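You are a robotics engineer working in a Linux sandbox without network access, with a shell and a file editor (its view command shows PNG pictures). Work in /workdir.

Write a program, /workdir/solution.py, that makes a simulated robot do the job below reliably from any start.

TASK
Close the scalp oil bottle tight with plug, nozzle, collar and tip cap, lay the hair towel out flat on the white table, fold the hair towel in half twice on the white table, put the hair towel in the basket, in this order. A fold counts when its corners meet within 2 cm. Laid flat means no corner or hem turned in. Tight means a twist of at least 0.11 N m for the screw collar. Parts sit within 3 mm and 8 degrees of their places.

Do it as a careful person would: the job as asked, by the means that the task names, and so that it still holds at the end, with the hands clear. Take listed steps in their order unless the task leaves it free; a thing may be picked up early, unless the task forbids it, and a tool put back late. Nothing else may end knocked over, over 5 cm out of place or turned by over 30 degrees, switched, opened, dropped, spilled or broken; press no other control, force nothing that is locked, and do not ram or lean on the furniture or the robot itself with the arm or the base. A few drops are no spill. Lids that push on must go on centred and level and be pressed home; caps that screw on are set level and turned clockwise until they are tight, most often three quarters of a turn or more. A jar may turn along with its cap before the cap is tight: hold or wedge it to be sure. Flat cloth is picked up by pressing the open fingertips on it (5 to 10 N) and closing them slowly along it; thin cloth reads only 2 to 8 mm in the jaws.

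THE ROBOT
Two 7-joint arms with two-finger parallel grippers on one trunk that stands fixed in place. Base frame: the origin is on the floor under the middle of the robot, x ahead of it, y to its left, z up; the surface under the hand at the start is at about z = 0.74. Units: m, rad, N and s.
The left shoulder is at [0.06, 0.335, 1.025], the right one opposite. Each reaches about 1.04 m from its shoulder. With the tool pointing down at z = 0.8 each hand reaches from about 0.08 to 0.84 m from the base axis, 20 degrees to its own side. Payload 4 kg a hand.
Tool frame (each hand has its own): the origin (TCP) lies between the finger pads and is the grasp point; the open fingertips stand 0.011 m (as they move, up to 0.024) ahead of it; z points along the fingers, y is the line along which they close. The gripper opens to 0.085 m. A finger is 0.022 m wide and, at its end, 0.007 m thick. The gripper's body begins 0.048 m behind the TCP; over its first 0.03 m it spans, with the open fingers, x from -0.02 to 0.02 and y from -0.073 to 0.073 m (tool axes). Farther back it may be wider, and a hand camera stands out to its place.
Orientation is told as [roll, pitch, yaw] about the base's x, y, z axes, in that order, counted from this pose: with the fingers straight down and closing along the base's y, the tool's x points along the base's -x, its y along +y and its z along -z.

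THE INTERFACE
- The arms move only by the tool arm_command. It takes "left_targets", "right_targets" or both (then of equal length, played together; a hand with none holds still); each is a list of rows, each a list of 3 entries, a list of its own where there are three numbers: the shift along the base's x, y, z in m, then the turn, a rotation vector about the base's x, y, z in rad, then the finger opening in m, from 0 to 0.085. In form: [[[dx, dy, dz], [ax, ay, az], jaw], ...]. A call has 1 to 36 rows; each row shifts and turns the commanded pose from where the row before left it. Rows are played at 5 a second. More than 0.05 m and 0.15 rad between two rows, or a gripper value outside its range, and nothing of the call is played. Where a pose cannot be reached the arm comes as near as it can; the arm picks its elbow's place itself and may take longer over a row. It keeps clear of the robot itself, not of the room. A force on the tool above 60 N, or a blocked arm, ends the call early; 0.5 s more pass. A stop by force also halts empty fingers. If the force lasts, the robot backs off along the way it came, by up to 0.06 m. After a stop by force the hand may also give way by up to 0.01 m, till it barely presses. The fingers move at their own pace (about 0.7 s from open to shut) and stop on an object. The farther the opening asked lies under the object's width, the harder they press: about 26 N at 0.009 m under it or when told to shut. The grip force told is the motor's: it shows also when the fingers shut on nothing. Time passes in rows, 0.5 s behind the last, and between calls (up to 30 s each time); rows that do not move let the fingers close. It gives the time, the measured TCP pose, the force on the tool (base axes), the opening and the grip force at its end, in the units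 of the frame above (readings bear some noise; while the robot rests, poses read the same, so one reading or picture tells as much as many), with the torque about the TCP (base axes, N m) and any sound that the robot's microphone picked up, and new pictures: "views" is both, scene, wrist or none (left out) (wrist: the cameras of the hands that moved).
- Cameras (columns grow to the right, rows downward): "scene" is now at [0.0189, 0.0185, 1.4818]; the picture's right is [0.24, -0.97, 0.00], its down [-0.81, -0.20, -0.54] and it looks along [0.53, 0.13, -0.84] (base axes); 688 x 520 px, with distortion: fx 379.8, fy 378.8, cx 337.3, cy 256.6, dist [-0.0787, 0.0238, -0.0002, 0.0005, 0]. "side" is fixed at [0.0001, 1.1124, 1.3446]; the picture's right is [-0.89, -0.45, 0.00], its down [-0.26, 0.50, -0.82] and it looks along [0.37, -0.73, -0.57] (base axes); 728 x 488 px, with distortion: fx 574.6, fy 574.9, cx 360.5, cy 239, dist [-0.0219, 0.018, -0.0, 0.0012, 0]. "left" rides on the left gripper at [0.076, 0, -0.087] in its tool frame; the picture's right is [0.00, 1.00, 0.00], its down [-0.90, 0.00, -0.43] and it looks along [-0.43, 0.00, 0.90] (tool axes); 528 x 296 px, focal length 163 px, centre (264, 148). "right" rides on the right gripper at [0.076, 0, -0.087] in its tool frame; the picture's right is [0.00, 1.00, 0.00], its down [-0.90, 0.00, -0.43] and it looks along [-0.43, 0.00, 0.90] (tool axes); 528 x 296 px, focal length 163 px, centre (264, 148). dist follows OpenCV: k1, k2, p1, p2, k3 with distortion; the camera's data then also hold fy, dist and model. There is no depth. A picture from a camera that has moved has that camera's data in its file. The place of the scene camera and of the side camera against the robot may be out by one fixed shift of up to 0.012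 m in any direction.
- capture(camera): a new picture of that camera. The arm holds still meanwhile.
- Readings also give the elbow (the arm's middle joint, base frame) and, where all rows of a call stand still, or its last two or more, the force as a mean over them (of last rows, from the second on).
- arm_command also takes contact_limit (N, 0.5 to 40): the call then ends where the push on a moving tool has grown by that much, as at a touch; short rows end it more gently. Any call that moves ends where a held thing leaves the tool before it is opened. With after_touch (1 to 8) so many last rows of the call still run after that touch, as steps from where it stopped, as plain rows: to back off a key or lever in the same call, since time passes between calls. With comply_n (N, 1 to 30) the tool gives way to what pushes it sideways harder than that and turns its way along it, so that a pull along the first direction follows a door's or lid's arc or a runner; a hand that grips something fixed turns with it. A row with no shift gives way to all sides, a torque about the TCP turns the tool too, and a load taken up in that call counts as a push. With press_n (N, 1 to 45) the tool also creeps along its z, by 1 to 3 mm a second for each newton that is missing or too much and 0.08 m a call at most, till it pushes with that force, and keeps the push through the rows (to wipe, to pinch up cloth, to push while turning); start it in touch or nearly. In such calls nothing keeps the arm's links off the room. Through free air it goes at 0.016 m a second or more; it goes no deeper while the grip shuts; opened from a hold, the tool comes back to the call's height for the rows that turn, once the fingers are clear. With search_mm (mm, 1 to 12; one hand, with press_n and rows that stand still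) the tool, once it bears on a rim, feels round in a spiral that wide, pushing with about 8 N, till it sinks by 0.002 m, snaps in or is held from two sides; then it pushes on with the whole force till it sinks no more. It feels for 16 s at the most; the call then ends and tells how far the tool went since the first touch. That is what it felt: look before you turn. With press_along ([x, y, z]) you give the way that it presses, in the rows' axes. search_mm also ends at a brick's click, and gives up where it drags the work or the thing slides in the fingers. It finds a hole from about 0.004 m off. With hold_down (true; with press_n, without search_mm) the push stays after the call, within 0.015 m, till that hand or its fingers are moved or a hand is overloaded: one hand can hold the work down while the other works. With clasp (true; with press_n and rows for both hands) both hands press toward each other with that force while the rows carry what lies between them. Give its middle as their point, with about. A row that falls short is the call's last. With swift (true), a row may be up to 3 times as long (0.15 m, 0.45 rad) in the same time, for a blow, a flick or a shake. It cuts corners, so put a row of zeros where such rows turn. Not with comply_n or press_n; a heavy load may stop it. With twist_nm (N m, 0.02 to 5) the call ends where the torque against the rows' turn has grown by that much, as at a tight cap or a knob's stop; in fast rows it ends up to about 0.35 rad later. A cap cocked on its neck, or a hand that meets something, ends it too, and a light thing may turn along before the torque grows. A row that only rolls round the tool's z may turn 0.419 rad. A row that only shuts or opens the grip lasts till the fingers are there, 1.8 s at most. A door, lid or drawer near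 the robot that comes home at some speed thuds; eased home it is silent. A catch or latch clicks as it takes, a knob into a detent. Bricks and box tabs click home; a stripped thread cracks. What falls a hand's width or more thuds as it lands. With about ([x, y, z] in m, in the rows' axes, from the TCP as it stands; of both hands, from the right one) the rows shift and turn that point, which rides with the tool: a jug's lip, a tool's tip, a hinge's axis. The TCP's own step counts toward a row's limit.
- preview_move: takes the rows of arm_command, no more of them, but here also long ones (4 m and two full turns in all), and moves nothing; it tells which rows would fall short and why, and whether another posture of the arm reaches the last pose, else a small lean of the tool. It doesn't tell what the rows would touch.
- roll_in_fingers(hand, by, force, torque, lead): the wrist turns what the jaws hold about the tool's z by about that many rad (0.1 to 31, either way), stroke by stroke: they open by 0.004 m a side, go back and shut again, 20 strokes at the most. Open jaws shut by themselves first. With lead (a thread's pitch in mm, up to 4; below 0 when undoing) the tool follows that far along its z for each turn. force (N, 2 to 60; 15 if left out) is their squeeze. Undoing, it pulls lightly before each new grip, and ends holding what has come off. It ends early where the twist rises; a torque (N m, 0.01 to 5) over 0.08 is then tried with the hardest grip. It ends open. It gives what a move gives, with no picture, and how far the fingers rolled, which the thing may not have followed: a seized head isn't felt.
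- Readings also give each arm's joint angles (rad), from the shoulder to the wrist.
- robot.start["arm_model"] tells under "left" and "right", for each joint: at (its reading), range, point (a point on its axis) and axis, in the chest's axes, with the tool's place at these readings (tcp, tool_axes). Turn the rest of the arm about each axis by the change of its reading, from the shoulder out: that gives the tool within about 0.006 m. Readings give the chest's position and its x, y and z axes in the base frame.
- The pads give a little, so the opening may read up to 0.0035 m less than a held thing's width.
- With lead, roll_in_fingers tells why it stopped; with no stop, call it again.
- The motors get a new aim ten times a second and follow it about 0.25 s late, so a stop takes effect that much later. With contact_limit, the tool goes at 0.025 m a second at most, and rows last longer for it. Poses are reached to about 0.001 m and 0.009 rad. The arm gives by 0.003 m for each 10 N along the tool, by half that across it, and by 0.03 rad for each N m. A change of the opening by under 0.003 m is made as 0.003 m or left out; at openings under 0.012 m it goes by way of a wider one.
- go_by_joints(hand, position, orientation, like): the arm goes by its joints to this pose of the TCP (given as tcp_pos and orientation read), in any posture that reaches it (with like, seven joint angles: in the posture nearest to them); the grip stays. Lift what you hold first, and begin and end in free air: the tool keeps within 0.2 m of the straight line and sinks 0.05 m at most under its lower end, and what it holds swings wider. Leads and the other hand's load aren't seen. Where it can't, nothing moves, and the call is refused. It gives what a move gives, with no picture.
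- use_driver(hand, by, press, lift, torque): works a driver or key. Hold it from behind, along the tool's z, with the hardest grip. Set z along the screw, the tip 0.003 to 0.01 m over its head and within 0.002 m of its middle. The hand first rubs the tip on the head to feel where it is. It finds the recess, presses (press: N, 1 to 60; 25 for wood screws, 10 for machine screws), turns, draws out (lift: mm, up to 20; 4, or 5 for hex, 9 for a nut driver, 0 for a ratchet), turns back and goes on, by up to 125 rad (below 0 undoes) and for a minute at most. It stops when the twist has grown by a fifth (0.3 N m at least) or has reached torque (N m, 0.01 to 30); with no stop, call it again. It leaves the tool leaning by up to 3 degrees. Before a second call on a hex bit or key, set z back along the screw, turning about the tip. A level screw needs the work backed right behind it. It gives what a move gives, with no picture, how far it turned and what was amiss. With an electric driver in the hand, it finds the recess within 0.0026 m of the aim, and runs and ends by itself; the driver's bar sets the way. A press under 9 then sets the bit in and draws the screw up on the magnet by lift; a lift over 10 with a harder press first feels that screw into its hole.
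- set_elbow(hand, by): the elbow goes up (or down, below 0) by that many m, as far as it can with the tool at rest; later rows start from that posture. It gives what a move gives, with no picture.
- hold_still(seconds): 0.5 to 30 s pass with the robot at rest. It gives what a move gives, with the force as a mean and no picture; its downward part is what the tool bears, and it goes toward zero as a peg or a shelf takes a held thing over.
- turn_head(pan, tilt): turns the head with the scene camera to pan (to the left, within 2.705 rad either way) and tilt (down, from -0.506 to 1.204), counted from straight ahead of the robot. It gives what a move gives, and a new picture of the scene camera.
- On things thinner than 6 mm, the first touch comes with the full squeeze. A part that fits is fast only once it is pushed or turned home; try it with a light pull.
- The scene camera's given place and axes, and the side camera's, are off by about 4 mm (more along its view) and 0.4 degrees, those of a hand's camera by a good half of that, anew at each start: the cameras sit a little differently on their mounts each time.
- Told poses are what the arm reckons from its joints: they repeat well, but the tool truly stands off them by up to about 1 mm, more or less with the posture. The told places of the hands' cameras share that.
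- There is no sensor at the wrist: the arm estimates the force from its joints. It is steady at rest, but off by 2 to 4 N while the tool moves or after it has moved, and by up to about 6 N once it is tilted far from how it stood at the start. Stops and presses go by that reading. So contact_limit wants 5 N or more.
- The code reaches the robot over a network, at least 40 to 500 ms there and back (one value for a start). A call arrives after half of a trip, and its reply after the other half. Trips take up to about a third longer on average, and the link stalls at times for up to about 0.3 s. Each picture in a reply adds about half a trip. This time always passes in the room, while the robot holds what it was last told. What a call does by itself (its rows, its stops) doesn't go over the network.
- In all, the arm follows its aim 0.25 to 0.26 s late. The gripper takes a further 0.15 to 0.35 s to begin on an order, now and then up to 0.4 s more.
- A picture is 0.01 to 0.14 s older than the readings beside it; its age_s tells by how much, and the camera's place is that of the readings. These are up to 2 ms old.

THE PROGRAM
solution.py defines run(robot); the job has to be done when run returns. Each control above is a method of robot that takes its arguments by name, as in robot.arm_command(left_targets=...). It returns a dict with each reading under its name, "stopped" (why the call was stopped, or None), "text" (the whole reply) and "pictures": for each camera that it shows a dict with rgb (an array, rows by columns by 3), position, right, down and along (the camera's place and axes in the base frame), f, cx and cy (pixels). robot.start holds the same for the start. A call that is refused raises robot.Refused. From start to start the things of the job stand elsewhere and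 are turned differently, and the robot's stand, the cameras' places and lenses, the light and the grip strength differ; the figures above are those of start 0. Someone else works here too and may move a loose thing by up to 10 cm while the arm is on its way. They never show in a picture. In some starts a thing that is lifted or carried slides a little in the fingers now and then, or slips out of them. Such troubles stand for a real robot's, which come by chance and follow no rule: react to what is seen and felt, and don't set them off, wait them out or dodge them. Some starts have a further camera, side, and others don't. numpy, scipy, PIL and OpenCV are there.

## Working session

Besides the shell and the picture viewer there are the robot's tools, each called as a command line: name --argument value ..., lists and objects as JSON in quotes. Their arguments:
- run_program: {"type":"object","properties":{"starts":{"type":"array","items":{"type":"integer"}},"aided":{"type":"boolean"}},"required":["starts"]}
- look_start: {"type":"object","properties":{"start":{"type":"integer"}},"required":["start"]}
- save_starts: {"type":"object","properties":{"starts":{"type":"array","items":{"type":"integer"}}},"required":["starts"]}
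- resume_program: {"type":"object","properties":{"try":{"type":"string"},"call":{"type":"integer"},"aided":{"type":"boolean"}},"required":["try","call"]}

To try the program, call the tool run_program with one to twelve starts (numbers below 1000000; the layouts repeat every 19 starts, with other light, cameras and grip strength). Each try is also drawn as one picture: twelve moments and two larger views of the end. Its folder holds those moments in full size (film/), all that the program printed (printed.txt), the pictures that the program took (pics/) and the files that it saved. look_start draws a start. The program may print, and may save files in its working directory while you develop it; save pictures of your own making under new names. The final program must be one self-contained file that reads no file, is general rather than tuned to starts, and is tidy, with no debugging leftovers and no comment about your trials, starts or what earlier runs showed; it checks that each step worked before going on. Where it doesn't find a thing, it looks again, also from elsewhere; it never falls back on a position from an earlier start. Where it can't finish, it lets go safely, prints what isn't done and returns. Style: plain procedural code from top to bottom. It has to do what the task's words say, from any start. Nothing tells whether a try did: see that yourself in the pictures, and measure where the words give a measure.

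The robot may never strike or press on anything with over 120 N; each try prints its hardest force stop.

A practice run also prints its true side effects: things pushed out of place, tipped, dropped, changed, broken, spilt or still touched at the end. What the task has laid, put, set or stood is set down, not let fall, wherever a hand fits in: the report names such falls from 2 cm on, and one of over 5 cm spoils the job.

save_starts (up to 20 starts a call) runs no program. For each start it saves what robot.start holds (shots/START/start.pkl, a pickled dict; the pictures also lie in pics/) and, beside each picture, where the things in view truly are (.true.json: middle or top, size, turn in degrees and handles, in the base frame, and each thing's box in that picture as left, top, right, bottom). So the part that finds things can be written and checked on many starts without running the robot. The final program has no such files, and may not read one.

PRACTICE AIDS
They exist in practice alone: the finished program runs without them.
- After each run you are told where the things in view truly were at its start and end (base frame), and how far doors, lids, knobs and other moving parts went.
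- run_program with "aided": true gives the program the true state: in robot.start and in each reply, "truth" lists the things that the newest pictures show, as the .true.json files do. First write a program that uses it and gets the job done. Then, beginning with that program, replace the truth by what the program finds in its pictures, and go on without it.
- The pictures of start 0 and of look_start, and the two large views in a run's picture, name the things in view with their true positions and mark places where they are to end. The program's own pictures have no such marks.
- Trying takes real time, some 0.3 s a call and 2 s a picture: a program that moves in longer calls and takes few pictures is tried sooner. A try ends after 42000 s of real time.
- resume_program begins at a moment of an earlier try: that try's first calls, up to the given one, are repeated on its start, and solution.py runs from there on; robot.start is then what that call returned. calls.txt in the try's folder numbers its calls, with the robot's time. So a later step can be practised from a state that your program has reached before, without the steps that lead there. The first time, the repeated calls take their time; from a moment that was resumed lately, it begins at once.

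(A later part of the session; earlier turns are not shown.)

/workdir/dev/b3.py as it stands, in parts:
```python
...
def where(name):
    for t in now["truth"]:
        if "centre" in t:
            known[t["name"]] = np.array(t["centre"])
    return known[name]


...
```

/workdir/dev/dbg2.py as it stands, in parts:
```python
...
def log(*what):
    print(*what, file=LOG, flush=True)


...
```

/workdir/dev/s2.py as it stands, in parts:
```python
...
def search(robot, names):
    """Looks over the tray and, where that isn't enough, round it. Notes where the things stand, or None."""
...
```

run_program --starts '[20,23,29,38,40,43,45,46,47,49,52,53]' --aided true

```text
start 20: the program ran to its end; ended at 587 s after 183 calls; force stops 0; side effects: none; picture: runs/040_start20/film.png
truly, at the start (base frame, m): scalp oil bottle middle [0.496, 0.366, 0.794], turned -94.0 degrees; nozzle middle [0.424, 0.341, 0.763], turned -94.0 degrees; drip plug middle [0.428, 0.399, 0.753], turned -94.0 degrees; screw collar middle [0.362, 0.348, 0.753], turned -94.0 degrees; tip cap middle [0.368, 0.403, 0.752], turned -94.0 degrees; hair towel middle [0.529, 0.064, 0.766], its own corners [[0.596, 0.136, 0.743], [0.527, 0.078, 0.743], [0.398, 0.139, 0.743], [0.573, 0.016, 0.783]], 20% lying open; white table top [0.665, 0.072, 0.74], turned 90.0 degrees; towel basket top [0.495, -0.288, 0.744], turned -90.0 degrees; small yellow tray middle [0.436, 0.371, 0.745], turned -94.0 degrees; basket middle [0.495, -0.288, 0.762], turned -90.0 degrees; yellow t-shirt middle [0.722, 0.333, 0.772], its own corners (two of the hem, then the upper outer ends) [[0.801, 0.337, 0.741], [0.729, 0.329, 0.741], [0.673, 0.431, 0.741], [0.777, 0.256, 0.741]], the middle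 of its top edge [0.638, 0.356, 0.745], 21% lying open
truly, at the end (base frame, m): scalp oil bottle middle [0.496, 0.367, 0.794], turned -93.0 degrees; nozzle middle [0.496, 0.366, 0.865], turned -164.0 degrees; drip plug middle [0.496, 0.367, 0.844], turned -164.0 degrees; screw collar middle [0.496, 0.367, 0.843], turned 118.0 degrees; tip cap middle [0.496, 0.366, 0.883], turned -96.0 degrees; hair towel middle [0.503, -0.302, 0.76], its own corners [[0.379, -0.225, 0.755], [0.384, -0.217, 0.747], [0.471, -0.378, 0.747], [0.384, -0.245, 0.759]], 27% lying open; white table top [0.665, 0.072, 0.74], turned 90.0 degrees; towel basket top [0.495, -0.288, 0.744], turned -90.0 degrees; small yellow tray middle [0.436, 0.371, 0.745], turned -94.0 degrees; basket middle [0.495, -0.288, 0.762], turned -90.0 degrees; yellow t-shirt middle [0.722, 0.333, 0.772], its own corners (two of the hem, then the upper outer ends) [[0.801, 0.337, 0.741], [0.729, 0.329, 0.741], [0.673, 0.431, 0.741], [0.777, 0.256, 0.741]], the middle of its top edge [0.638, 0.356, 0.745], 21% lying open; mini blender base middle [0.739, -0.203, 0.782], turned -90.0 degrees
The job is done.

start 23: the program ran to its end; ended at 502 s after 168 calls; force stops 0; side effects: none; picture: runs/040_start23/film.png
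truly, at the start (base frame, m): scalp oil bottle middle [0.518, 0.526, 0.794], turned -94.0 degrees; nozzle middle [0.446, 0.501, 0.763], turned -94.0 degrees; drip plug middle [0.451, 0.559, 0.753], turned -94.0 degrees; screw collar middle [0.385, 0.508, 0.753], turned -94.0 degrees; tip cap middle [0.391, 0.564, 0.752], turned -94.0 degrees; hair towel middle [0.529, 0.214, 0.766], its own corners [[0.596, 0.286, 0.743], [0.527, 0.228, 0.743], [0.398, 0.289, 0.743], [0.573, 0.166, 0.783]], 20% lying open; white table top [0.665, 0.222, 0.74], turned 90.0 degrees; towel basket top [0.495, -0.138, 0.744], turned -90.0 degrees; basket middle [0.495, -0.138, 0.762], turned -90.0 degrees; small yellow tray middle [0.459, 0.53, 0.745], turned -94.0 degrees
truly, at the end (base frame, m): scalp oil bottle middle [0.496, 0.54, 0.794], turned -95.0 degrees; nozzle middle [0.497, 0.54, 0.865], turned -161.0 degrees; drip plug middle [0.496, 0.54, 0.844], turned 22.0 degrees; screw collar middle [0.496, 0.54, 0.843], turned 115.0 degrees; tip cap middle [0.497, 0.54, 0.883], turned -91.0 degrees; hair towel middle [0.493, -0.143, 0.757], its own corners [[0.386, -0.067, 0.759], [0.385, -0.062, 0.751], [0.391, -0.074, 0.747], [0.393, -0.078, 0.765]], 28% lying open; white table top [0.665, 0.222, 0.74], turned 90.0 degrees; towel basket top [0.495, -0.138, 0.744], turned -90.0 degrees; small yellow tray middle [0.459, 0.53, 0.745], turned -94.0 degrees; basket middle [0.495, -0.138, 0.762], turned -90.0 degrees; yellow t-shirt middle [0.722, 0.483, 0.772], its own corners (two of the hem, then the upper outer ends) [[0.801, 0.488, 0.741], [0.729, 0.479, 0.741], [0.673, 0.581, 0.741], [0.777, 0.406, 0.741]], the middle of its top edge [0.638, 0.506, 0.745], 21% lying open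; mini blender base middle [0.739, -0.053, 0.782], turned -90.0 degrees
The job is done.

start 29: the program ran to its end; ended at 548 s after 180 calls; force stops 0; side effects: none; picture: runs/040_start29/film.png
truly, at the start (base frame, m): scalp oil bottle middle [0.5, 0.528, 0.794], turned -98.0 degrees; nozzle middle [0.427, 0.508, 0.763], turned -98.0 degrees; drip plug middle [0.435, 0.566, 0.753], turned -98.0 degrees; screw collar middle [0.366, 0.519, 0.753], turned -98.0 degrees; tip cap middle [0.375, 0.574, 0.752], turned -98.0 degrees; hair towel middle [0.529, 0.214, 0.766], its own corners [[0.596, 0.286, 0.743], [0.527, 0.228, 0.743], [0.398, 0.289, 0.743], [0.573, 0.166, 0.783]], 20% lying open; white table top [0.665, 0.222, 0.74], turned 90.0 degrees; towel basket top [0.495, -0.138, 0.744], turned -90.0 degrees; basket middle [0.495, -0.138, 0.762], turned -90.0 degrees; small yellow tray middle [0.441, 0.537, 0.745], turned -98.0 degrees; mini blender base middle [0.739, -0.053, 0.782], turned -90.0 degrees
truly, at the end (base frame, m): scalp oil bottle middle [0.477, 0.539, 0.794], turned -98.0 degrees; nozzle middle [0.477, 0.539, 0.865], turned -170.0 degrees; drip plug middle [0.477, 0.539, 0.844], turned -155.0 degrees; screw collar middle [0.477, 0.539, 0.843], turned 69.0 degrees; tip cap middle [0.477, 0.539, 0.883], turned -97.0 degrees; hair towel middle [0.499, -0.149, 0.756], its own corners [[0.388, -0.078, 0.758], [0.398, -0.07, 0.749], [0.385, -0.089, 0.747], [0.39, -0.09, 0.764]], 27% lying open; white table top [0.665, 0.222, 0.74], turned 90.0 degrees; towel basket top [0.495, -0.138, 0.744], turned -90.0 degrees; small yellow tray middle [0.441, 0.537, 0.745], turned -98.0 degrees; basket middle [0.495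, -0.138, 0.762], turned -90.0 degrees; yellow t-shirt middle [0.722, 0.483, 0.772], its own corners (two of the hem, then the upper outer ends) [[0.801, 0.488, 0.741], [0.729, 0.479, 0.741], [0.673, 0.581, 0.741], [0.777, 0.406, 0.741]], the middle of its top edge [0.638, 0.506, 0.745], 21% lying open; mini blender base middle [0.739, -0.053, 0.782], turned -90.0 degrees
The job is done.

start 38: the program ran to its end; ended at 994 s after 285 calls; force stops 0; side effects: none; picture: runs/040_start38/film.png
truly, at the start (base frame, m): scalp oil bottle middle [0.564, 0.478, 0.794], turned -93.0 degrees; nozzle middle [0.492, 0.452, 0.763], turned -93.0 degrees; drip plug middle [0.496, 0.51, 0.753], turned -93.0 degrees; screw collar middle [0.43, 0.457, 0.753], turned -93.0 degrees; tip cap middle [0.436, 0.513, 0.752], turned -93.0 degrees; hair towel middle [0.529, 0.164, 0.766], its own corners [[0.596, 0.236, 0.743], [0.527, 0.178, 0.743], [0.398, 0.239, 0.743], [0.573, 0.116, 0.783]], 20% lying open; white table top [0.665, 0.172, 0.74], turned 90.0 degrees; towel basket top [0.495, -0.188, 0.744], turned -90.0 degrees; small yellow tray middle [0.504, 0.481, 0.745], turned -93.0 degrees; basket middle [0.495, -0.188, 0.762], turned -90.0 degrees; yellow t-shirt middle [0.722, 0.433, 0.772], its own corners (two of the hem, then the upper outer ends) [[0.801, 0.438, 0.741], [0.729, 0.429, 0.741], [0.673, 0.531, 0.741], [0.777, 0.356, 0.741]], the middle of its top edge [0.638, 0.456, 0.745], 21% lying open
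truly, at the end (base frame, m): scalp oil bottle middle [0.566, 0.477, 0.794], turned -94.0 degrees; nozzle middle [0.566, 0.477, 0.865], turned -173.0 degrees; drip plug middle [0.566, 0.477, 0.844], turned 105.0 degrees; screw collar middle [0.566, 0.477, 0.843], turned -165.0 degrees; tip cap middle [0.566, 0.477, 0.883], turned -95.0 degrees; hair towel middle [0.499, -0.193, 0.758], its own corners [[0.376, -0.124, 0.755], [0.381, -0.118, 0.747], [0.443, -0.128, 0.747], [0.38, -0.145, 0.758]], 28% lying open; white table top [0.665, 0.172, 0.74], turned 90.0 degrees; towel basket top [0.495, -0.188, 0.744], turned -90.0 degrees; small yellow tray middle [0.504, 0.481, 0.745], turned -93.0 degrees; basket middle [0.495, -0.188, 0.762], turned -90.0 degrees; yellow t-shirt middle [0.722, 0.433, 0.772], its own corners (two of the hem, then the upper outer ends) [[0.801, 0.438, 0.741], [0.729, 0.429, 0.741], [0.673, 0.531, 0.741], [0.777, 0.356, 0.741]], the middle of its top edge [0.638, 0.456, 0.745], 21% lying open; mini blender base middle [0.739, -0.103, 0.782], turned -90.0 degrees
The job is done.

start 40: the program ran to its end; ended at 308 s after 110 calls; force stops 0; side effects: none; picture: runs/040_start40/film.png
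truly, at the start (base frame, m): scalp oil bottle middle [0.469, 0.514, 0.794], turned -94.0 degrees; nozzle middle [0.397, 0.489, 0.763], turned -94.0 degrees; drip plug middle [0.401, 0.547, 0.753], turned -94.0 degrees; screw collar middle [0.335, 0.495, 0.753], turned -94.0 degrees; tip cap middle [0.341, 0.551, 0.752], turned -94.0 degrees; hair towel middle [0.479, 0.214, 0.766], its own corners [[0.546, 0.286, 0.743], [0.477, 0.228, 0.743], [0.348, 0.289, 0.743], [0.523, 0.166, 0.783]], 20% lying open; white table top [0.615, 0.222, 0.74], turned 90.0 degrees; towel basket top [0.445, -0.138, 0.744], turned -90.0 degrees; basket middle [0.445, -0.138, 0.762], turned -90.0 degrees; small yellow tray middle [0.409, 0.518, 0.745], turned -94.0 degrees; yellow t-shirt middle [0.672, 0.483, 0.772], its own corners (two of the hem, then the upper outer ends) [[0.751, 0.487, 0.741], [0.679, 0.479, 0.741], [0.623, 0.581, 0.741], [0.727, 0.406, 0.741]], the middle of its top edge [0.588, 0.506, 0.745], 21% lying open; mini blender base middle [0.689, -0.053, 0.782], turned -90.0 degrees
truly, at the end (base frame, m): scalp oil bottle middle [0.455, 0.481, 0.769], turned -1.0 degrees; nozzle middle [0.475, 0.548, 0.756], turned 159.0 degrees; drip plug middle [0.469, 0.528, 0.76], turned -9.0 degrees; screw collar middle [0.469, 0.527, 0.761], turned 151.0 degrees; tip cap middle [0.48, 0.564, 0.752], turned 9.0 degrees; hair towel middle [0.479, 0.214, 0.766], its own corners [[0.546, 0.286, 0.743], [0.477, 0.228, 0.743], [0.348, 0.289, 0.743], [0.523, 0.166, 0.783]], 20% lying open; towel basket top [0.445, -0.138, 0.744], turned -90.0 degrees; small yellow tray middle [0.412, 0.53, 0.745], turned -90.0 degrees; basket middle [0.445, -0.138, 0.762], turned -90.0 degrees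; mini blender base middle [0.689, -0.053, 0.782], turned -90.0 degrees; yellow t-shirt middle [0.672, 0.483, 0.772], its own corners (two of the hem, then the upper outer ends) [[0.751, 0.487, 0.741], [0.679, 0.479, 0.741], [0.623, 0.581, 0.741], [0.727, 0.406, 0.741]], the middle of its top edge [0.588, 0.506, 0.745], 21% lying open; brush cushion middle [0.534, -0.497, 0.746], turned -5.0 degrees
Not done: close the bottle, lay the towel out flat, fold it twice, put it in the basket.

start 43: the program ran to its end; ended at 527 s after 176 calls; force stops 0; side effects: none; picture: runs/040_start43/film.png
truly, at the start (base frame, m): scalp oil bottle middle [0.56, 0.626, 0.794], turned -64.0 degrees; nozzle middle [0.51, 0.569, 0.763], turned -64.0 degrees; drip plug middle [0.485, 0.621, 0.753], turned -64.0 degrees; screw collar middle [0.453, 0.544, 0.753], turned -64.0 degrees; tip cap middle [0.431, 0.595, 0.752], turned -64.0 degrees; hair towel middle [0.579, 0.264, 0.766], its own corners [[0.646, 0.336, 0.743], [0.577, 0.278, 0.743], [0.448, 0.339, 0.743], [0.623, 0.216, 0.783]], 20% lying open; white table top [0.715, 0.272, 0.74], turned 90.0 degrees; towel basket top [0.545, -0.088, 0.744], turned -90.0 degrees; basket middle [0.545, -0.088, 0.762], turned -90.0 degrees; small yellow tray middle [0.506, 0.6, 0.745], turned -64.0 degrees; mini blender base middle [0.789, -0.003, 0.782], turned -90.0 degrees
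truly, at the end (base frame, m): scalp oil bottle middle [0.569, 0.62, 0.794], turned -62.0 degrees; nozzle middle [0.569, 0.62, 0.865], turned -63.0 degrees; drip plug middle [0.569, 0.62, 0.844], turned -73.0 degrees; screw collar middle [0.569, 0.62, 0.843], turned -143.0 degrees; tip cap middle [0.569, 0.62, 0.883], turned -65.0 degrees; hair towel middle [0.552, -0.098, 0.756], its own corners [[0.463, -0.008, 0.759], [0.454, -0.017, 0.75], [0.449, -0.03, 0.747], [0.452, -0.021, 0.764]], 27% lying open; white table top [0.715, 0.272, 0.74], turned 90.0 degrees; towel basket top [0.545, -0.088, 0.744], turned -90.0 degrees; small yellow tray middle [0.506, 0.6, 0.745], turned -64.0 degrees; basket middle [0.545, -0.088, 0.762], turned -90.0 degrees; mini blender base middle [0.789, -0.003, 0.782], turned -90.0 degrees; yellow t-shirt middle [0.772, 0.533, 0.772], its own corners (two of the hem, then the upper outer ends) [[0.851, 0.537, 0.741], [0.779, 0.529, 0.741], [0.723, 0.631, 0.741], [0.827, 0.456, 0.741]], the middle of its top edge [0.688, 0.556, 0.745], 21% lying open
The job is done.

start 45: the program ran to its end; ended at 580 s after 173 calls; force stops 0; side effects: none; picture: runs/040_start45/film.png
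truly, at the start (base frame, m): scalp oil bottle middle [0.492, 0.481, 0.794], turned -86.0 degrees; nozzle middle [0.424, 0.446, 0.763], turned -86.0 degrees; drip plug middle [0.42, 0.504, 0.753], turned -86.0 degrees; screw collar middle [0.362, 0.443, 0.753], turned -86.0 degrees; tip cap middle [0.36, 0.499, 0.752], turned -86.0 degrees; hair towel middle [0.479, 0.164, 0.766], its own corners [[0.546, 0.236, 0.743], [0.477, 0.178, 0.743], [0.348, 0.239, 0.743], [0.523, 0.116, 0.783]], 20% lying open; white table top [0.615, 0.172, 0.74], turned 90.0 degrees; towel basket top [0.445, -0.188, 0.744], turned -90.0 degrees; small yellow tray middle [0.432, 0.476, 0.745], turned -86.0 degrees; yellow t-shirt middle [0.672, 0.433, 0.772], its own corners (two of the hem, then the upper outer ends) [[0.751, 0.437, 0.741], [0.679, 0.429, 0.741], [0.623, 0.531, 0.741], [0.727, 0.356, 0.741]], the middle of its top edge [0.588, 0.456, 0.745], 21% lying open; basket middle [0.445, -0.188, 0.762], turned -90.0 degrees; mini blender base middle [0.689, -0.103, 0.782], turned -90.0 degrees
truly, at the end (base frame, m): scalp oil bottle middle [0.495, 0.477, 0.794], turned -83.0 degrees; nozzle middle [0.495, 0.477, 0.865], turned -165.0 degrees; drip plug middle [0.495, 0.477, 0.844], turned 116.0 degrees; screw collar middle [0.495, 0.477, 0.843], turned -154.0 degrees; tip cap middle [0.495, 0.477, 0.883], turned -89.0 degrees; hair towel middle [0.457, -0.194, 0.757], its own corners [[0.349, -0.121, 0.76], [0.358, -0.109, 0.751], [0.366, -0.12, 0.747], [0.355, -0.133, 0.764]], 27% lying open; white table top [0.615, 0.172, 0.74], turned 90.0 degrees; towel basket top [0.445, -0.188, 0.744], turned -90.0 degrees; small yellow tray middle [0.432, 0.476, 0.745], turned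 -86.0 degrees; yellow t-shirt middle [0.672, 0.433, 0.772], its own corners (two of the hem, then the upper outer ends) [[0.751, 0.437, 0.741], [0.679, 0.429, 0.741], [0.623, 0.531, 0.741], [0.727, 0.356, 0.741]], the middle of its top edge [0.588, 0.456, 0.745], 21% lying open; basket middle [0.445, -0.188, 0.762], turned -90.0 degrees; mini blender base middle [0.689, -0.103, 0.782], turned -90.0 degrees
The job is done.

start 46: the program ran to its end; ended at 528 s after 167 calls; force stops 0; side effects: none; picture: runs/040_start46/film.png
truly, at the start (base frame, m): scalp oil bottle middle [0.529, 0.417, 0.794], turned -103.0 degrees; nozzle middle [0.454, 0.403, 0.763], turned -103.0 degrees; drip plug middle [0.467, 0.46, 0.753], turned -103.0 degrees; screw collar middle [0.394, 0.419, 0.753], turned -103.0 degrees; tip cap middle [0.409, 0.473, 0.752], turned -103.0 degrees; hair towel middle [0.529, 0.114, 0.766], its own corners [[0.596, 0.186, 0.743], [0.527, 0.128, 0.743], [0.398, 0.189, 0.743], [0.573, 0.066, 0.783]], 20% lying open; white table top [0.665, 0.122, 0.74], turned 90.0 degrees; towel basket top [0.495, -0.238, 0.744], turned -90.0 degrees; small yellow tray middle [0.471, 0.43, 0.745], turned -103.0 degrees; yellow t-shirt middle [0.722, 0.383, 0.772], its own corners (two of the hem, then the upper outer ends) [[0.801, 0.387, 0.741], [0.729, 0.379, 0.741], [0.673, 0.481, 0.741], [0.777, 0.306, 0.741]], the middle of its top edge [0.638, 0.406, 0.745], 21% lying open; basket middle [0.495, -0.238, 0.762], turned -90.0 degrees
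truly, at the end (base frame, m): scalp oil bottle middle [0.529, 0.417, 0.794], turned -103.0 degrees; nozzle middle [0.528, 0.418, 0.865], turned -164.0 degrees; drip plug middle [0.529, 0.417, 0.844], turned -160.0 degrees; screw collar middle [0.529, 0.417, 0.843], turned 76.0 degrees; tip cap middle [0.528, 0.418, 0.883], turned -99.0 degrees; hair towel middle [0.489, -0.241, 0.757], its own corners [[0.377, -0.17, 0.759], [0.386, -0.17, 0.75], [0.377, -0.184, 0.747], [0.379, -0.184, 0.764]], 27% lying open; white table top [0.665, 0.122, 0.74], turned 90.0 degrees; towel basket top [0.495, -0.238, 0.744], turned -90.0 degrees; small yellow tray middle [0.471, 0.43, 0.745], turned -103.0 degrees; basket middle [0.495, -0.238, 0.762], turned -90.0 degrees; yellow t-shirt middle [0.722, 0.383, 0.772], its own corners (two of the hem, then the upper outer ends) [[0.801, 0.387, 0.741], [0.729, 0.379, 0.741], [0.673, 0.481, 0.741], [0.777, 0.306, 0.741]], the middle of its top edge [0.638, 0.406, 0.745], 21% lying open; mini blender base middle [0.739, -0.153, 0.782], turned -90.0 degrees
The job is done.

start 47: the program ran to its end; ended at 485 s after 167 calls; force stops 0; side effects: none; picture: runs/040_start47/film.png
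truly, at the start (base frame, m): scalp oil bottle middle [0.543, 0.455, 0.794], turned -75.0 degrees; nozzle middle [0.483, 0.408, 0.763], turned -75.0 degrees; drip plug middle [0.468, 0.464, 0.753], turned -75.0 degrees; screw collar middle [0.423, 0.394, 0.753], turned -75.0 degrees; tip cap middle [0.41, 0.449, 0.752], turned -75.0 degrees; hair towel middle [0.529, 0.114, 0.766], its own corners [[0.596, 0.186, 0.743], [0.527, 0.128, 0.743], [0.398, 0.189, 0.743], [0.573, 0.066, 0.783]], 20% lying open; white table top [0.665, 0.122, 0.74], turned 90.0 degrees; towel basket top [0.495, -0.238, 0.744], turned -90.0 degrees; basket middle [0.495, -0.238, 0.762], turned -90.0 degrees; small yellow tray middle [0.485, 0.44, 0.745], turned -75.0 degrees
truly, at the end (base frame, m): scalp oil bottle middle [0.545, 0.453, 0.794], turned -81.0 degrees; nozzle middle [0.545, 0.453, 0.865], turned -168.0 degrees; drip plug middle [0.545, 0.453, 0.844], turned -75.0 degrees; screw collar middle [0.545, 0.453, 0.843], turned -141.0 degrees; tip cap middle [0.545, 0.453, 0.883], turned -74.0 degrees; hair towel middle [0.503, -0.245, 0.756], its own corners [[0.392, -0.173, 0.763], [0.393, -0.166, 0.75], [0.405, -0.18, 0.747], [0.397, -0.183, 0.767]], 27% lying open; white table top [0.665, 0.122, 0.74], turned 90.0 degrees; towel basket top [0.495, -0.238, 0.744], turned -90.0 degrees; small yellow tray middle [0.485, 0.44, 0.745], turned -75.0 degrees; basket middle [0.495, -0.238, 0.762], turned -90.0 degrees; yellow t-shirt middle [0.722, 0.383, 0.772], its own corners (two of the hem, then the upper outer ends) [[0.801, 0.388, 0.741], [0.729, 0.379, 0.741], [0.673, 0.481, 0.741], [0.777, 0.306, 0.741]], the middle of its top edge [0.638, 0.406, 0.745], 21% lying open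; mini blender base middle [0.739, -0.153, 0.782], turned -90.0 degrees
The job is done.

start 49: the program ran to its end; ended at 553 s after 179 calls; force stops 0; side effects: none; picture: runs/040_start49/film.png
truly, at the start (base frame, m): scalp oil bottle middle [0.508, 0.348, 0.794], turned -103.0 degrees; nozzle middle [0.433, 0.334, 0.763], turned -103.0 degrees; drip plug middle [0.445, 0.39, 0.753], turned -103.0 degrees; screw collar middle [0.373, 0.349, 0.753], turned -103.0 degrees; tip cap middle [0.387, 0.403, 0.752], turned -103.0 degrees; hair towel middle [0.529, 0.064, 0.766], its own corners [[0.596, 0.136, 0.743], [0.527, 0.078, 0.743], [0.398, 0.139, 0.743], [0.573, 0.016, 0.783]], 20% lying open; white table top [0.665, 0.072, 0.74], turned 90.0 degrees; towel basket top [0.495, -0.288, 0.744], turned -90.0 degrees; small yellow tray middle [0.449, 0.361, 0.745], turned -103.0 degrees; basket middle [0.495, -0.288, 0.762], turned -90.0 degrees
truly, at the end (base frame, m): scalp oil bottle middle [0.506, 0.349, 0.794], turned -109.0 degrees; nozzle middle [0.506, 0.349, 0.865], turned -169.0 degrees; drip plug middle [0.506, 0.349, 0.844], turned -163.0 degrees; screw collar middle [0.506, 0.349, 0.843], turned 120.0 degrees; tip cap middle [0.506, 0.349, 0.883], turned -103.0 degrees; hair towel middle [0.494, -0.291, 0.757], its own corners [[0.385, -0.213, 0.758], [0.392, -0.211, 0.751], [0.39, -0.224, 0.747], [0.387, -0.237, 0.764]], 27% lying open; white table top [0.665, 0.072, 0.74], turned 90.0 degrees; towel basket top [0.495, -0.288, 0.744], turned -90.0 degrees; small yellow tray middle [0.449, 0.361, 0.745], turned -103.0 degrees; basket middle [0.495, -0.288, 0.762], turned -90.0 degrees; yellow t-shirt middle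 [0.722, 0.333, 0.772], its own corners (two of the hem, then the upper outer ends) [[0.801, 0.337, 0.741], [0.729, 0.329, 0.741], [0.673, 0.431, 0.741], [0.777, 0.256, 0.741]], the middle of its top edge [0.638, 0.356, 0.745], 21% lying open; mini blender base middle [0.739, -0.203, 0.782], turned -90.0 degrees
The job is done.

start 52: the program ran to its end; ended at 656 s after 199 calls; force stops 0; side effects: none; picture: runs/040_start52/film.png
truly, at the start (base frame, m): scalp oil bottle middle [0.64, 0.533, 0.794], turned -86.0 degrees; nozzle middle [0.572, 0.497, 0.763], turned -86.0 degrees; drip plug middle [0.568, 0.555, 0.753], turned -86.0 degrees; screw collar middle [0.51, 0.495, 0.753], turned -86.0 degrees; tip cap middle [0.508, 0.551, 0.752], turned -86.0 degrees; hair towel middle [0.629, 0.214, 0.766], its own corners [[0.696, 0.286, 0.743], [0.627, 0.228, 0.743], [0.498, 0.289, 0.743], [0.673, 0.166, 0.783]], 20% lying open; white table top [0.765, 0.222, 0.74], turned 90.0 degrees; towel basket top [0.595, -0.138, 0.744], turned -90.0 degrees; small yellow tray middle [0.58, 0.528, 0.745], turned -86.0 degrees; basket middle [0.595, -0.138, 0.762], turned -90.0 degrees
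truly, at the end (base frame, m): scalp oil bottle middle [0.64, 0.533, 0.794], turned -86.0 degrees; nozzle middle [0.639, 0.532, 0.865], turned -176.0 degrees; drip plug middle [0.64, 0.533, 0.844], turned 102.0 degrees; screw collar middle [0.64, 0.533, 0.843], turned -170.0 degrees; tip cap middle [0.639, 0.532, 0.883], turned -86.0 degrees; hair towel middle [0.602, -0.148, 0.756], its own corners [[0.511, -0.078, 0.747], [0.501, -0.082, 0.766], [0.498, -0.064, 0.754], [0.499, -0.064, 0.747]], 28% lying open; white table top [0.765, 0.222, 0.74], turned 90.0 degrees; towel basket top [0.595, -0.138, 0.744], turned -90.0 degrees; small yellow tray middle [0.58, 0.528, 0.745], turned -86.0 degrees; basket middle [0.595, -0.138, 0.762], turned -90.0 degrees; mini blender base middle [0.839, -0.053, 0.782], turned -90.0 degrees; yellow t-shirt middle [0.822, 0.481, 0.77], its own corners (two of the hem, then the upper outer ends) [[0.901, 0.487, 0.741], [0.829, 0.479, 0.741], [0.773, 0.581, 0.741], [0.877, 0.406, 0.741]], the middle of its top edge [0.738, 0.506, 0.745], 20% lying open
The job is done.

start 53: the program ran to its end; ended at 503 s after 175 calls; force stops 0; side effects: none; picture: runs/040_start53/film.png
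truly, at the start (base frame, m): scalp oil bottle middle [0.548, 0.555, 0.794], turned -101.0 degrees; nozzle middle [0.474, 0.54, 0.763], turned -101.0 degrees; drip plug middle [0.485, 0.597, 0.753], turned -101.0 degrees; screw collar middle [0.413, 0.554, 0.753], turned -101.0 degrees; tip cap middle [0.426, 0.609, 0.752], turned -101.0 degrees; hair towel middle [0.529, 0.264, 0.766], its own corners [[0.596, 0.336, 0.743], [0.527, 0.278, 0.743], [0.398, 0.339, 0.743], [0.573, 0.216, 0.783]], 20% lying open; white table top [0.665, 0.272, 0.74], turned 90.0 degrees; towel basket top [0.495, -0.088, 0.744], turned -90.0 degrees; small yellow tray middle [0.489, 0.567, 0.745], turned -101.0 degrees; basket middle [0.495, -0.088, 0.762], turned -90.0 degrees; yellow t-shirt middle [0.722, 0.533, 0.772], its own corners (two of the hem, then the upper outer ends) [[0.801, 0.538, 0.741], [0.729, 0.529, 0.741], [0.673, 0.631, 0.741], [0.777, 0.456, 0.741]], the middle of its top edge [0.638, 0.556, 0.745], 21% lying open
truly, at the end (base frame, m): scalp oil bottle middle [0.548, 0.557, 0.794], turned -101.0 degrees; nozzle middle [0.547, 0.557, 0.865], turned -171.0 degrees; drip plug middle [0.548, 0.557, 0.844], turned 111.0 degrees; screw collar middle [0.548, 0.557, 0.843], turned -125.0 degrees; tip cap middle [0.547, 0.557, 0.883], turned -102.0 degrees; hair towel middle [0.502, -0.093, 0.756], its own corners [[0.399, -0.013, 0.756], [0.399, -0.012, 0.748], [0.4, -0.029, 0.747], [0.4, -0.03, 0.765]], 28% lying open; white table top [0.665, 0.272, 0.74], turned 90.0 degrees; towel basket top [0.495, -0.088, 0.744], turned -90.0 degrees; small yellow tray middle [0.489, 0.567, 0.745], turned -101.0 degrees; basket middle [0.495, -0.088, 0.762], turned -90.0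 degrees; yellow t-shirt middle [0.722, 0.533, 0.772], its own corners (two of the hem, then the upper outer ends) [[0.801, 0.538, 0.741], [0.729, 0.529, 0.741], [0.673, 0.631, 0.741], [0.777, 0.456, 0.741]], the middle of its top edge [0.638, 0.556, 0.745], 21% lying open; mini blender base middle [0.739, -0.003, 0.782], turned -90.0 degrees
The job is done.
```

```bash
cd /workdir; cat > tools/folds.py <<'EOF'
import sys,re,glob,json,numpy as np
for d in sorted(glob.glob('runs/%s_start*'%sys.argv[1]),key=lambda s:int(s.split('start')[1])):
    L=open(d+'/log.txt').read().split('\n'); acts=[]; last=None; out=[]; order=None
    for i,l in enumerate(L):
        m=re.search(r'(look \d+|END) [\d.]+ (\[\[.*?\]\]) ([\d.]+)',l)
        if m: last=np.array(json.loads(m.group(2)))
        if l.startswith('ACTION'): acts.append({'tip':'T','diagonal':'D'}.get(l.split()[1]) or ('N' if l.split()[2]=='0.0' else 'L')+('' if l.split()[3]=='True' else '?'))
        if l.startswith('MISSED'): acts.append('miss')
        if l.startswith('RECOVER'): acts.append('rec')
        if l.startswith('FLAT'): acts.append('FLAT@%.0f'%float(l.split()[1]))
        if l.startswith('FOLD'): acts.append(l[3:5]+re.sub(r'\s+',',',L[i+1][9:].replace('0.','')))
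        if last is None: continue
        if l.startswith('FOLD1'):
            c=last[np.argsort(last[:,1])]; o=[]
            for p in (c[:2],c[2:]):
                p=p[np.argsort(p[:,2])]; o.append((p[1]-p[0])[:2].tolist())
            out.append('F1 R%s L%s'%tuple(o)); order=[int(np.where((last==p).all(1))[0][0]) for p in (*sorted(c[2:].tolist(),key=lambda p:p[2]),*sorted(c[:2].tolist(),key=lambda p:-p[2]))]
        if order and (l.startswith('FOLD2') or 'in basket? (' in l and '-0.0' in l):
            c=last[order][:,:2]; c=c-c[0]
            out.append('%s x%s y%s =%d'%('F2' if l[0]=='F' else 'END',c[1:,0].tolist(),c[1:,1].tolist(),np.linalg.norm(c[:,None]-c,axis=2).max()))
    print(d.split('start')[1],L[0][6:8],' '.join(acts)); print('      ',' | '.join(out).replace(', ',','))
EOF
python3 tools/folds.py 040; grep -H "^peek" runs/040_*/log.txt | awk '{$1=substr($1,15,2); print}' | grep -v "brought" | cut -c1-120
```

```text
20 3  T D N? L N FLAT@470 D1[229,298,226,308],013 D2[229,151,226,158],0102
       F1 R[16,-17] L[-4,14] | F2 x[-6,11,-7] y[13,-3,10] =23 | END x[-87,-87,-92] y[161,133,153] =183
23 1  T D N? L FLAT@396 D1[228,298,223,307],0111 D2[228,143,228,158],0054
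       F1 R[12,-13] L[-3,12] | F2 x[-3,16,-1] y[13,0,8] =23 | END x[-6,2,-5] y[12,-4,7] =17
29 0  T D N? L N FLAT@445 D1[22,299,225,309],007 D2[229,154,23,158],0105
       F1 R[5,15] L[-1,13] | F2 x[-1,1,-9] y[13,-8,6] =21 | END x[13,5,3] y[19,-1,11] =23
38 1  T D N? L FLAT@436 D1[228,298,223,303],0109 D2[227,141,227,159],0068 T T T miss T miss T T D N? L FLAT@879 D1[227,298,225,303],0113 D2[227,143,227,158],0078
       F1 R[12,-14] L[-6,11] | F2 x[-7,7,-6] y[11,-9,6] =24 | F1 R[15,-15] L[-8,12] | F2 x[-9,11,-7] y[12,-3,11] =25 | END x[-62,-63,-67] y[10,-17,4] =67
40 3  
       
43 0  T D N? D N FLAT@425 D1[22,299,223,307],0082 D2[233,151,225,165],0077
       F1 R[7,14] L[4,11] | F2 x[3,-2,1] y[11,19,6] =19 | END x[5,14,3] y[13,22,9] =26
45 0  T D N? L FLAT@458 D1[219,299,221,305],0062 D2[225,153,226,158],008
       F1 R[-7,-13] L[-2,13] | F2 x[-1,-4,-9] y[13,-15,3] =28 | END x[-8,-11,-17] y[11,-13,-1] =24
46 0  T D N? L FLAT@414 D1[22,298,223,306],0089 D2[227,154,231,163],0104
       F1 R[2,16] L[2,12] | F2 x[1,-11,1] y[13,13,1] =17 | END x[9,0,2] y[14,14,0] =16
47 1  T D N? L FLAT@381 D1[229,299,221,306],0124 D2[228,146,226,158],0077
       F1 R[13,-16] L[-4,17] | F2 x[-4,14,-6] y[16,2,9] =22 | END x[-12,-8,-13] y[14,-3,7] =18
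49 2  T D N? L FLAT@446 D1[219,299,221,302],0067 D2[229,155,228,156],0124
       F1 R[12,13] L[7,8] | F2 x[3,-9,0] y[9,8,-11] =21 | END x[2,-5,-3] y[13,11,-13] =26
52 1  T D N? T D N? L FLAT@540 D1[228,298,221,303],0092 D2[224,145,225,158],0064
       F1 R[-10,15] L[-5,12] | F2 x[-6,-7,6] y[11,13,-4] =21 | END x[-12,-13,-10] y[14,14,-4] =19
53 3  T D N? L FLAT@400 D1[229,297,22,305],011 D2[225,146,226,157],0058
       F1 R[12,-13] L[-2,13] | F2 x[-2,14,1] y[14,0,15] =21 | END x[-1,0,-1] y[17,-1,16] =18
20 carried bottle 24.4 0.0408 [-1.3 0. -0.7] 1
20 carried closed bottle 235.9 0.03 [-0.4 -0.4 -0.7] 0
23 carried bottle 22.4 0.0409 [ 1. -0.1 -0.7] 0
23 carried closed bottle 225.9 0.0293 [-0.1 -0.6 -0.2] 1
29 carried bottle 31.9 0.0405 [ 0.4 0.2 -0.5] 1
29 carried closed bottle 235.9 0.03 [-0.3 0.7 0.3] 1
38 carried bottle 26.2 0.0404 [ 1.6 1.5 -0.1] 1
38 carried closed bottle 248.4 0.0296 [-0.1 1.3 0.3] 0
40 carried bottle 24.6 0.0403 [ 0.1 -0.6 -0.7] 1
40 carried closed bottle 292.9 0.0166 [-16.2 -43.2 -11.1] 40
43 carried bottle 25.5 0.0405 [ 0.6 -0.5 0.2] 0
43 carried closed bottle 223.8 0.0299 [ 1.1 -1.9 0.3] 1
45 carried bottle 34.6 0.0406 [ 0.4 1.1 -1.8] 0
45 carried closed bottle 272.7 0.0293 [-0.9 0.6 0.2] 0
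46 carried bottle 24.6 0.0399 [0.7 0.1 0.3] 1
46 carried closed bottle 236.9 0.0293 [-0.4 0.1 0.4] 0
47 carried bottle 25.3 0.0403 [ 0.3 0.3 -0.4] 0
47 carried closed bottle 215.1 0.0296 [ 0.2 -0.8 -0.2] 1
49 carried bottle 32.0 0.0401 [-0.2 0.5 -5.7] 0
49 carried closed bottle 254.7 0.03 [-0.4 0.5 0.5] 1
52 carried bottle 25.8 0.0397 [1.1 0.1 0.9] 0
52 carried closed bottle 238.4 0.0297 [0. 1.1 0.2] 0
53 carried bottle 24.9 0.04 [0.6 0.7 0.4] 0
53 carried closed bottle 229.2 0.0293 [ 0. -0.4 -0.1] 0
```

```bash
cd /workdir; ls; ls dev tools; wc -l dev/*.py; cat tools/mk.sh
```

```text
__pycache__
dev
pics
runs
shots
solution.py
start0
tools
v
dev:
b0.py
b1.py
b2.py
b3.py
b4.py
base.py
base_029.py
cal.py
cl.py
dbg.py
dbg2.py
e1.py
e2.py
e3.py
e4.py
e5.py
e5lib.py
e6.py
e7.py
e7lib.py
e8.py
find.py
ids.py
r1.py
r2.py
r3.py
rb.py
rf.py
s1.py
s2.py
s3.py
s4.py
s5.py
see.py
towel.py
towel_029.py
towel_old.py

tools:
folds.py
layouts.json
looks.py
mk.sh
mock.py
mock2.py
mont.py
ortho.py
pic.py
summ.py
t1.py
t10.py
t11.py
t12.py
t13.py
t14.py
t15.py
t16.py
t17.py
t18.py
t19.py
t2.py
t20.py
t21.py
t22.py
t23.py
t24.py
t25.py
t26.py
t27.py
t28.py
t29.py
t3.py
t4.py
t5.py
t6.py
t7.py
t8.py
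t9.py
undef.py
     7 dev/b0.py
    44 dev/b1.py
    45 dev/b2.py
   117 dev/b3.py
    11 dev/b4.py
   195 dev/base.py
   171 dev/base_029.py
    30 dev/cal.py
    51 dev/cl.py
    39 dev/dbg.py
    84 dev/dbg2.py
    21 dev/e1.py
    33 dev/e2.py
    12 dev/e3.py
    31 dev/e4.py
    64 dev/e5.py
    24 dev/e5lib.py
    48 dev/e6.py
    27 dev/e7.py
    32 dev/e7lib.py
    34 dev/e8.py
    42 dev/find.py
     5 dev/ids.py
    36 dev/r1.py
    22 dev/r2.py
    18 dev/r3.py
    16 dev/rb.py
    11 dev/rf.py
   217 dev/s1.py
   264 dev/s2.py
   202 dev/s3.py
   426 dev/s4.py
    44 dev/s5.py
    48 dev/see.py
   425 dev/towel.py
   390 dev/towel_029.py
   278 dev/towel_old.py
  3564 total
cd /workdir && cat dev/s1.py dev/s2.py dev/s3.py dev/s4.py dev/s5.py dev/dbg2.py dev/ids.py "$@" > solution.py && python3 -m py_compile solution.py
```

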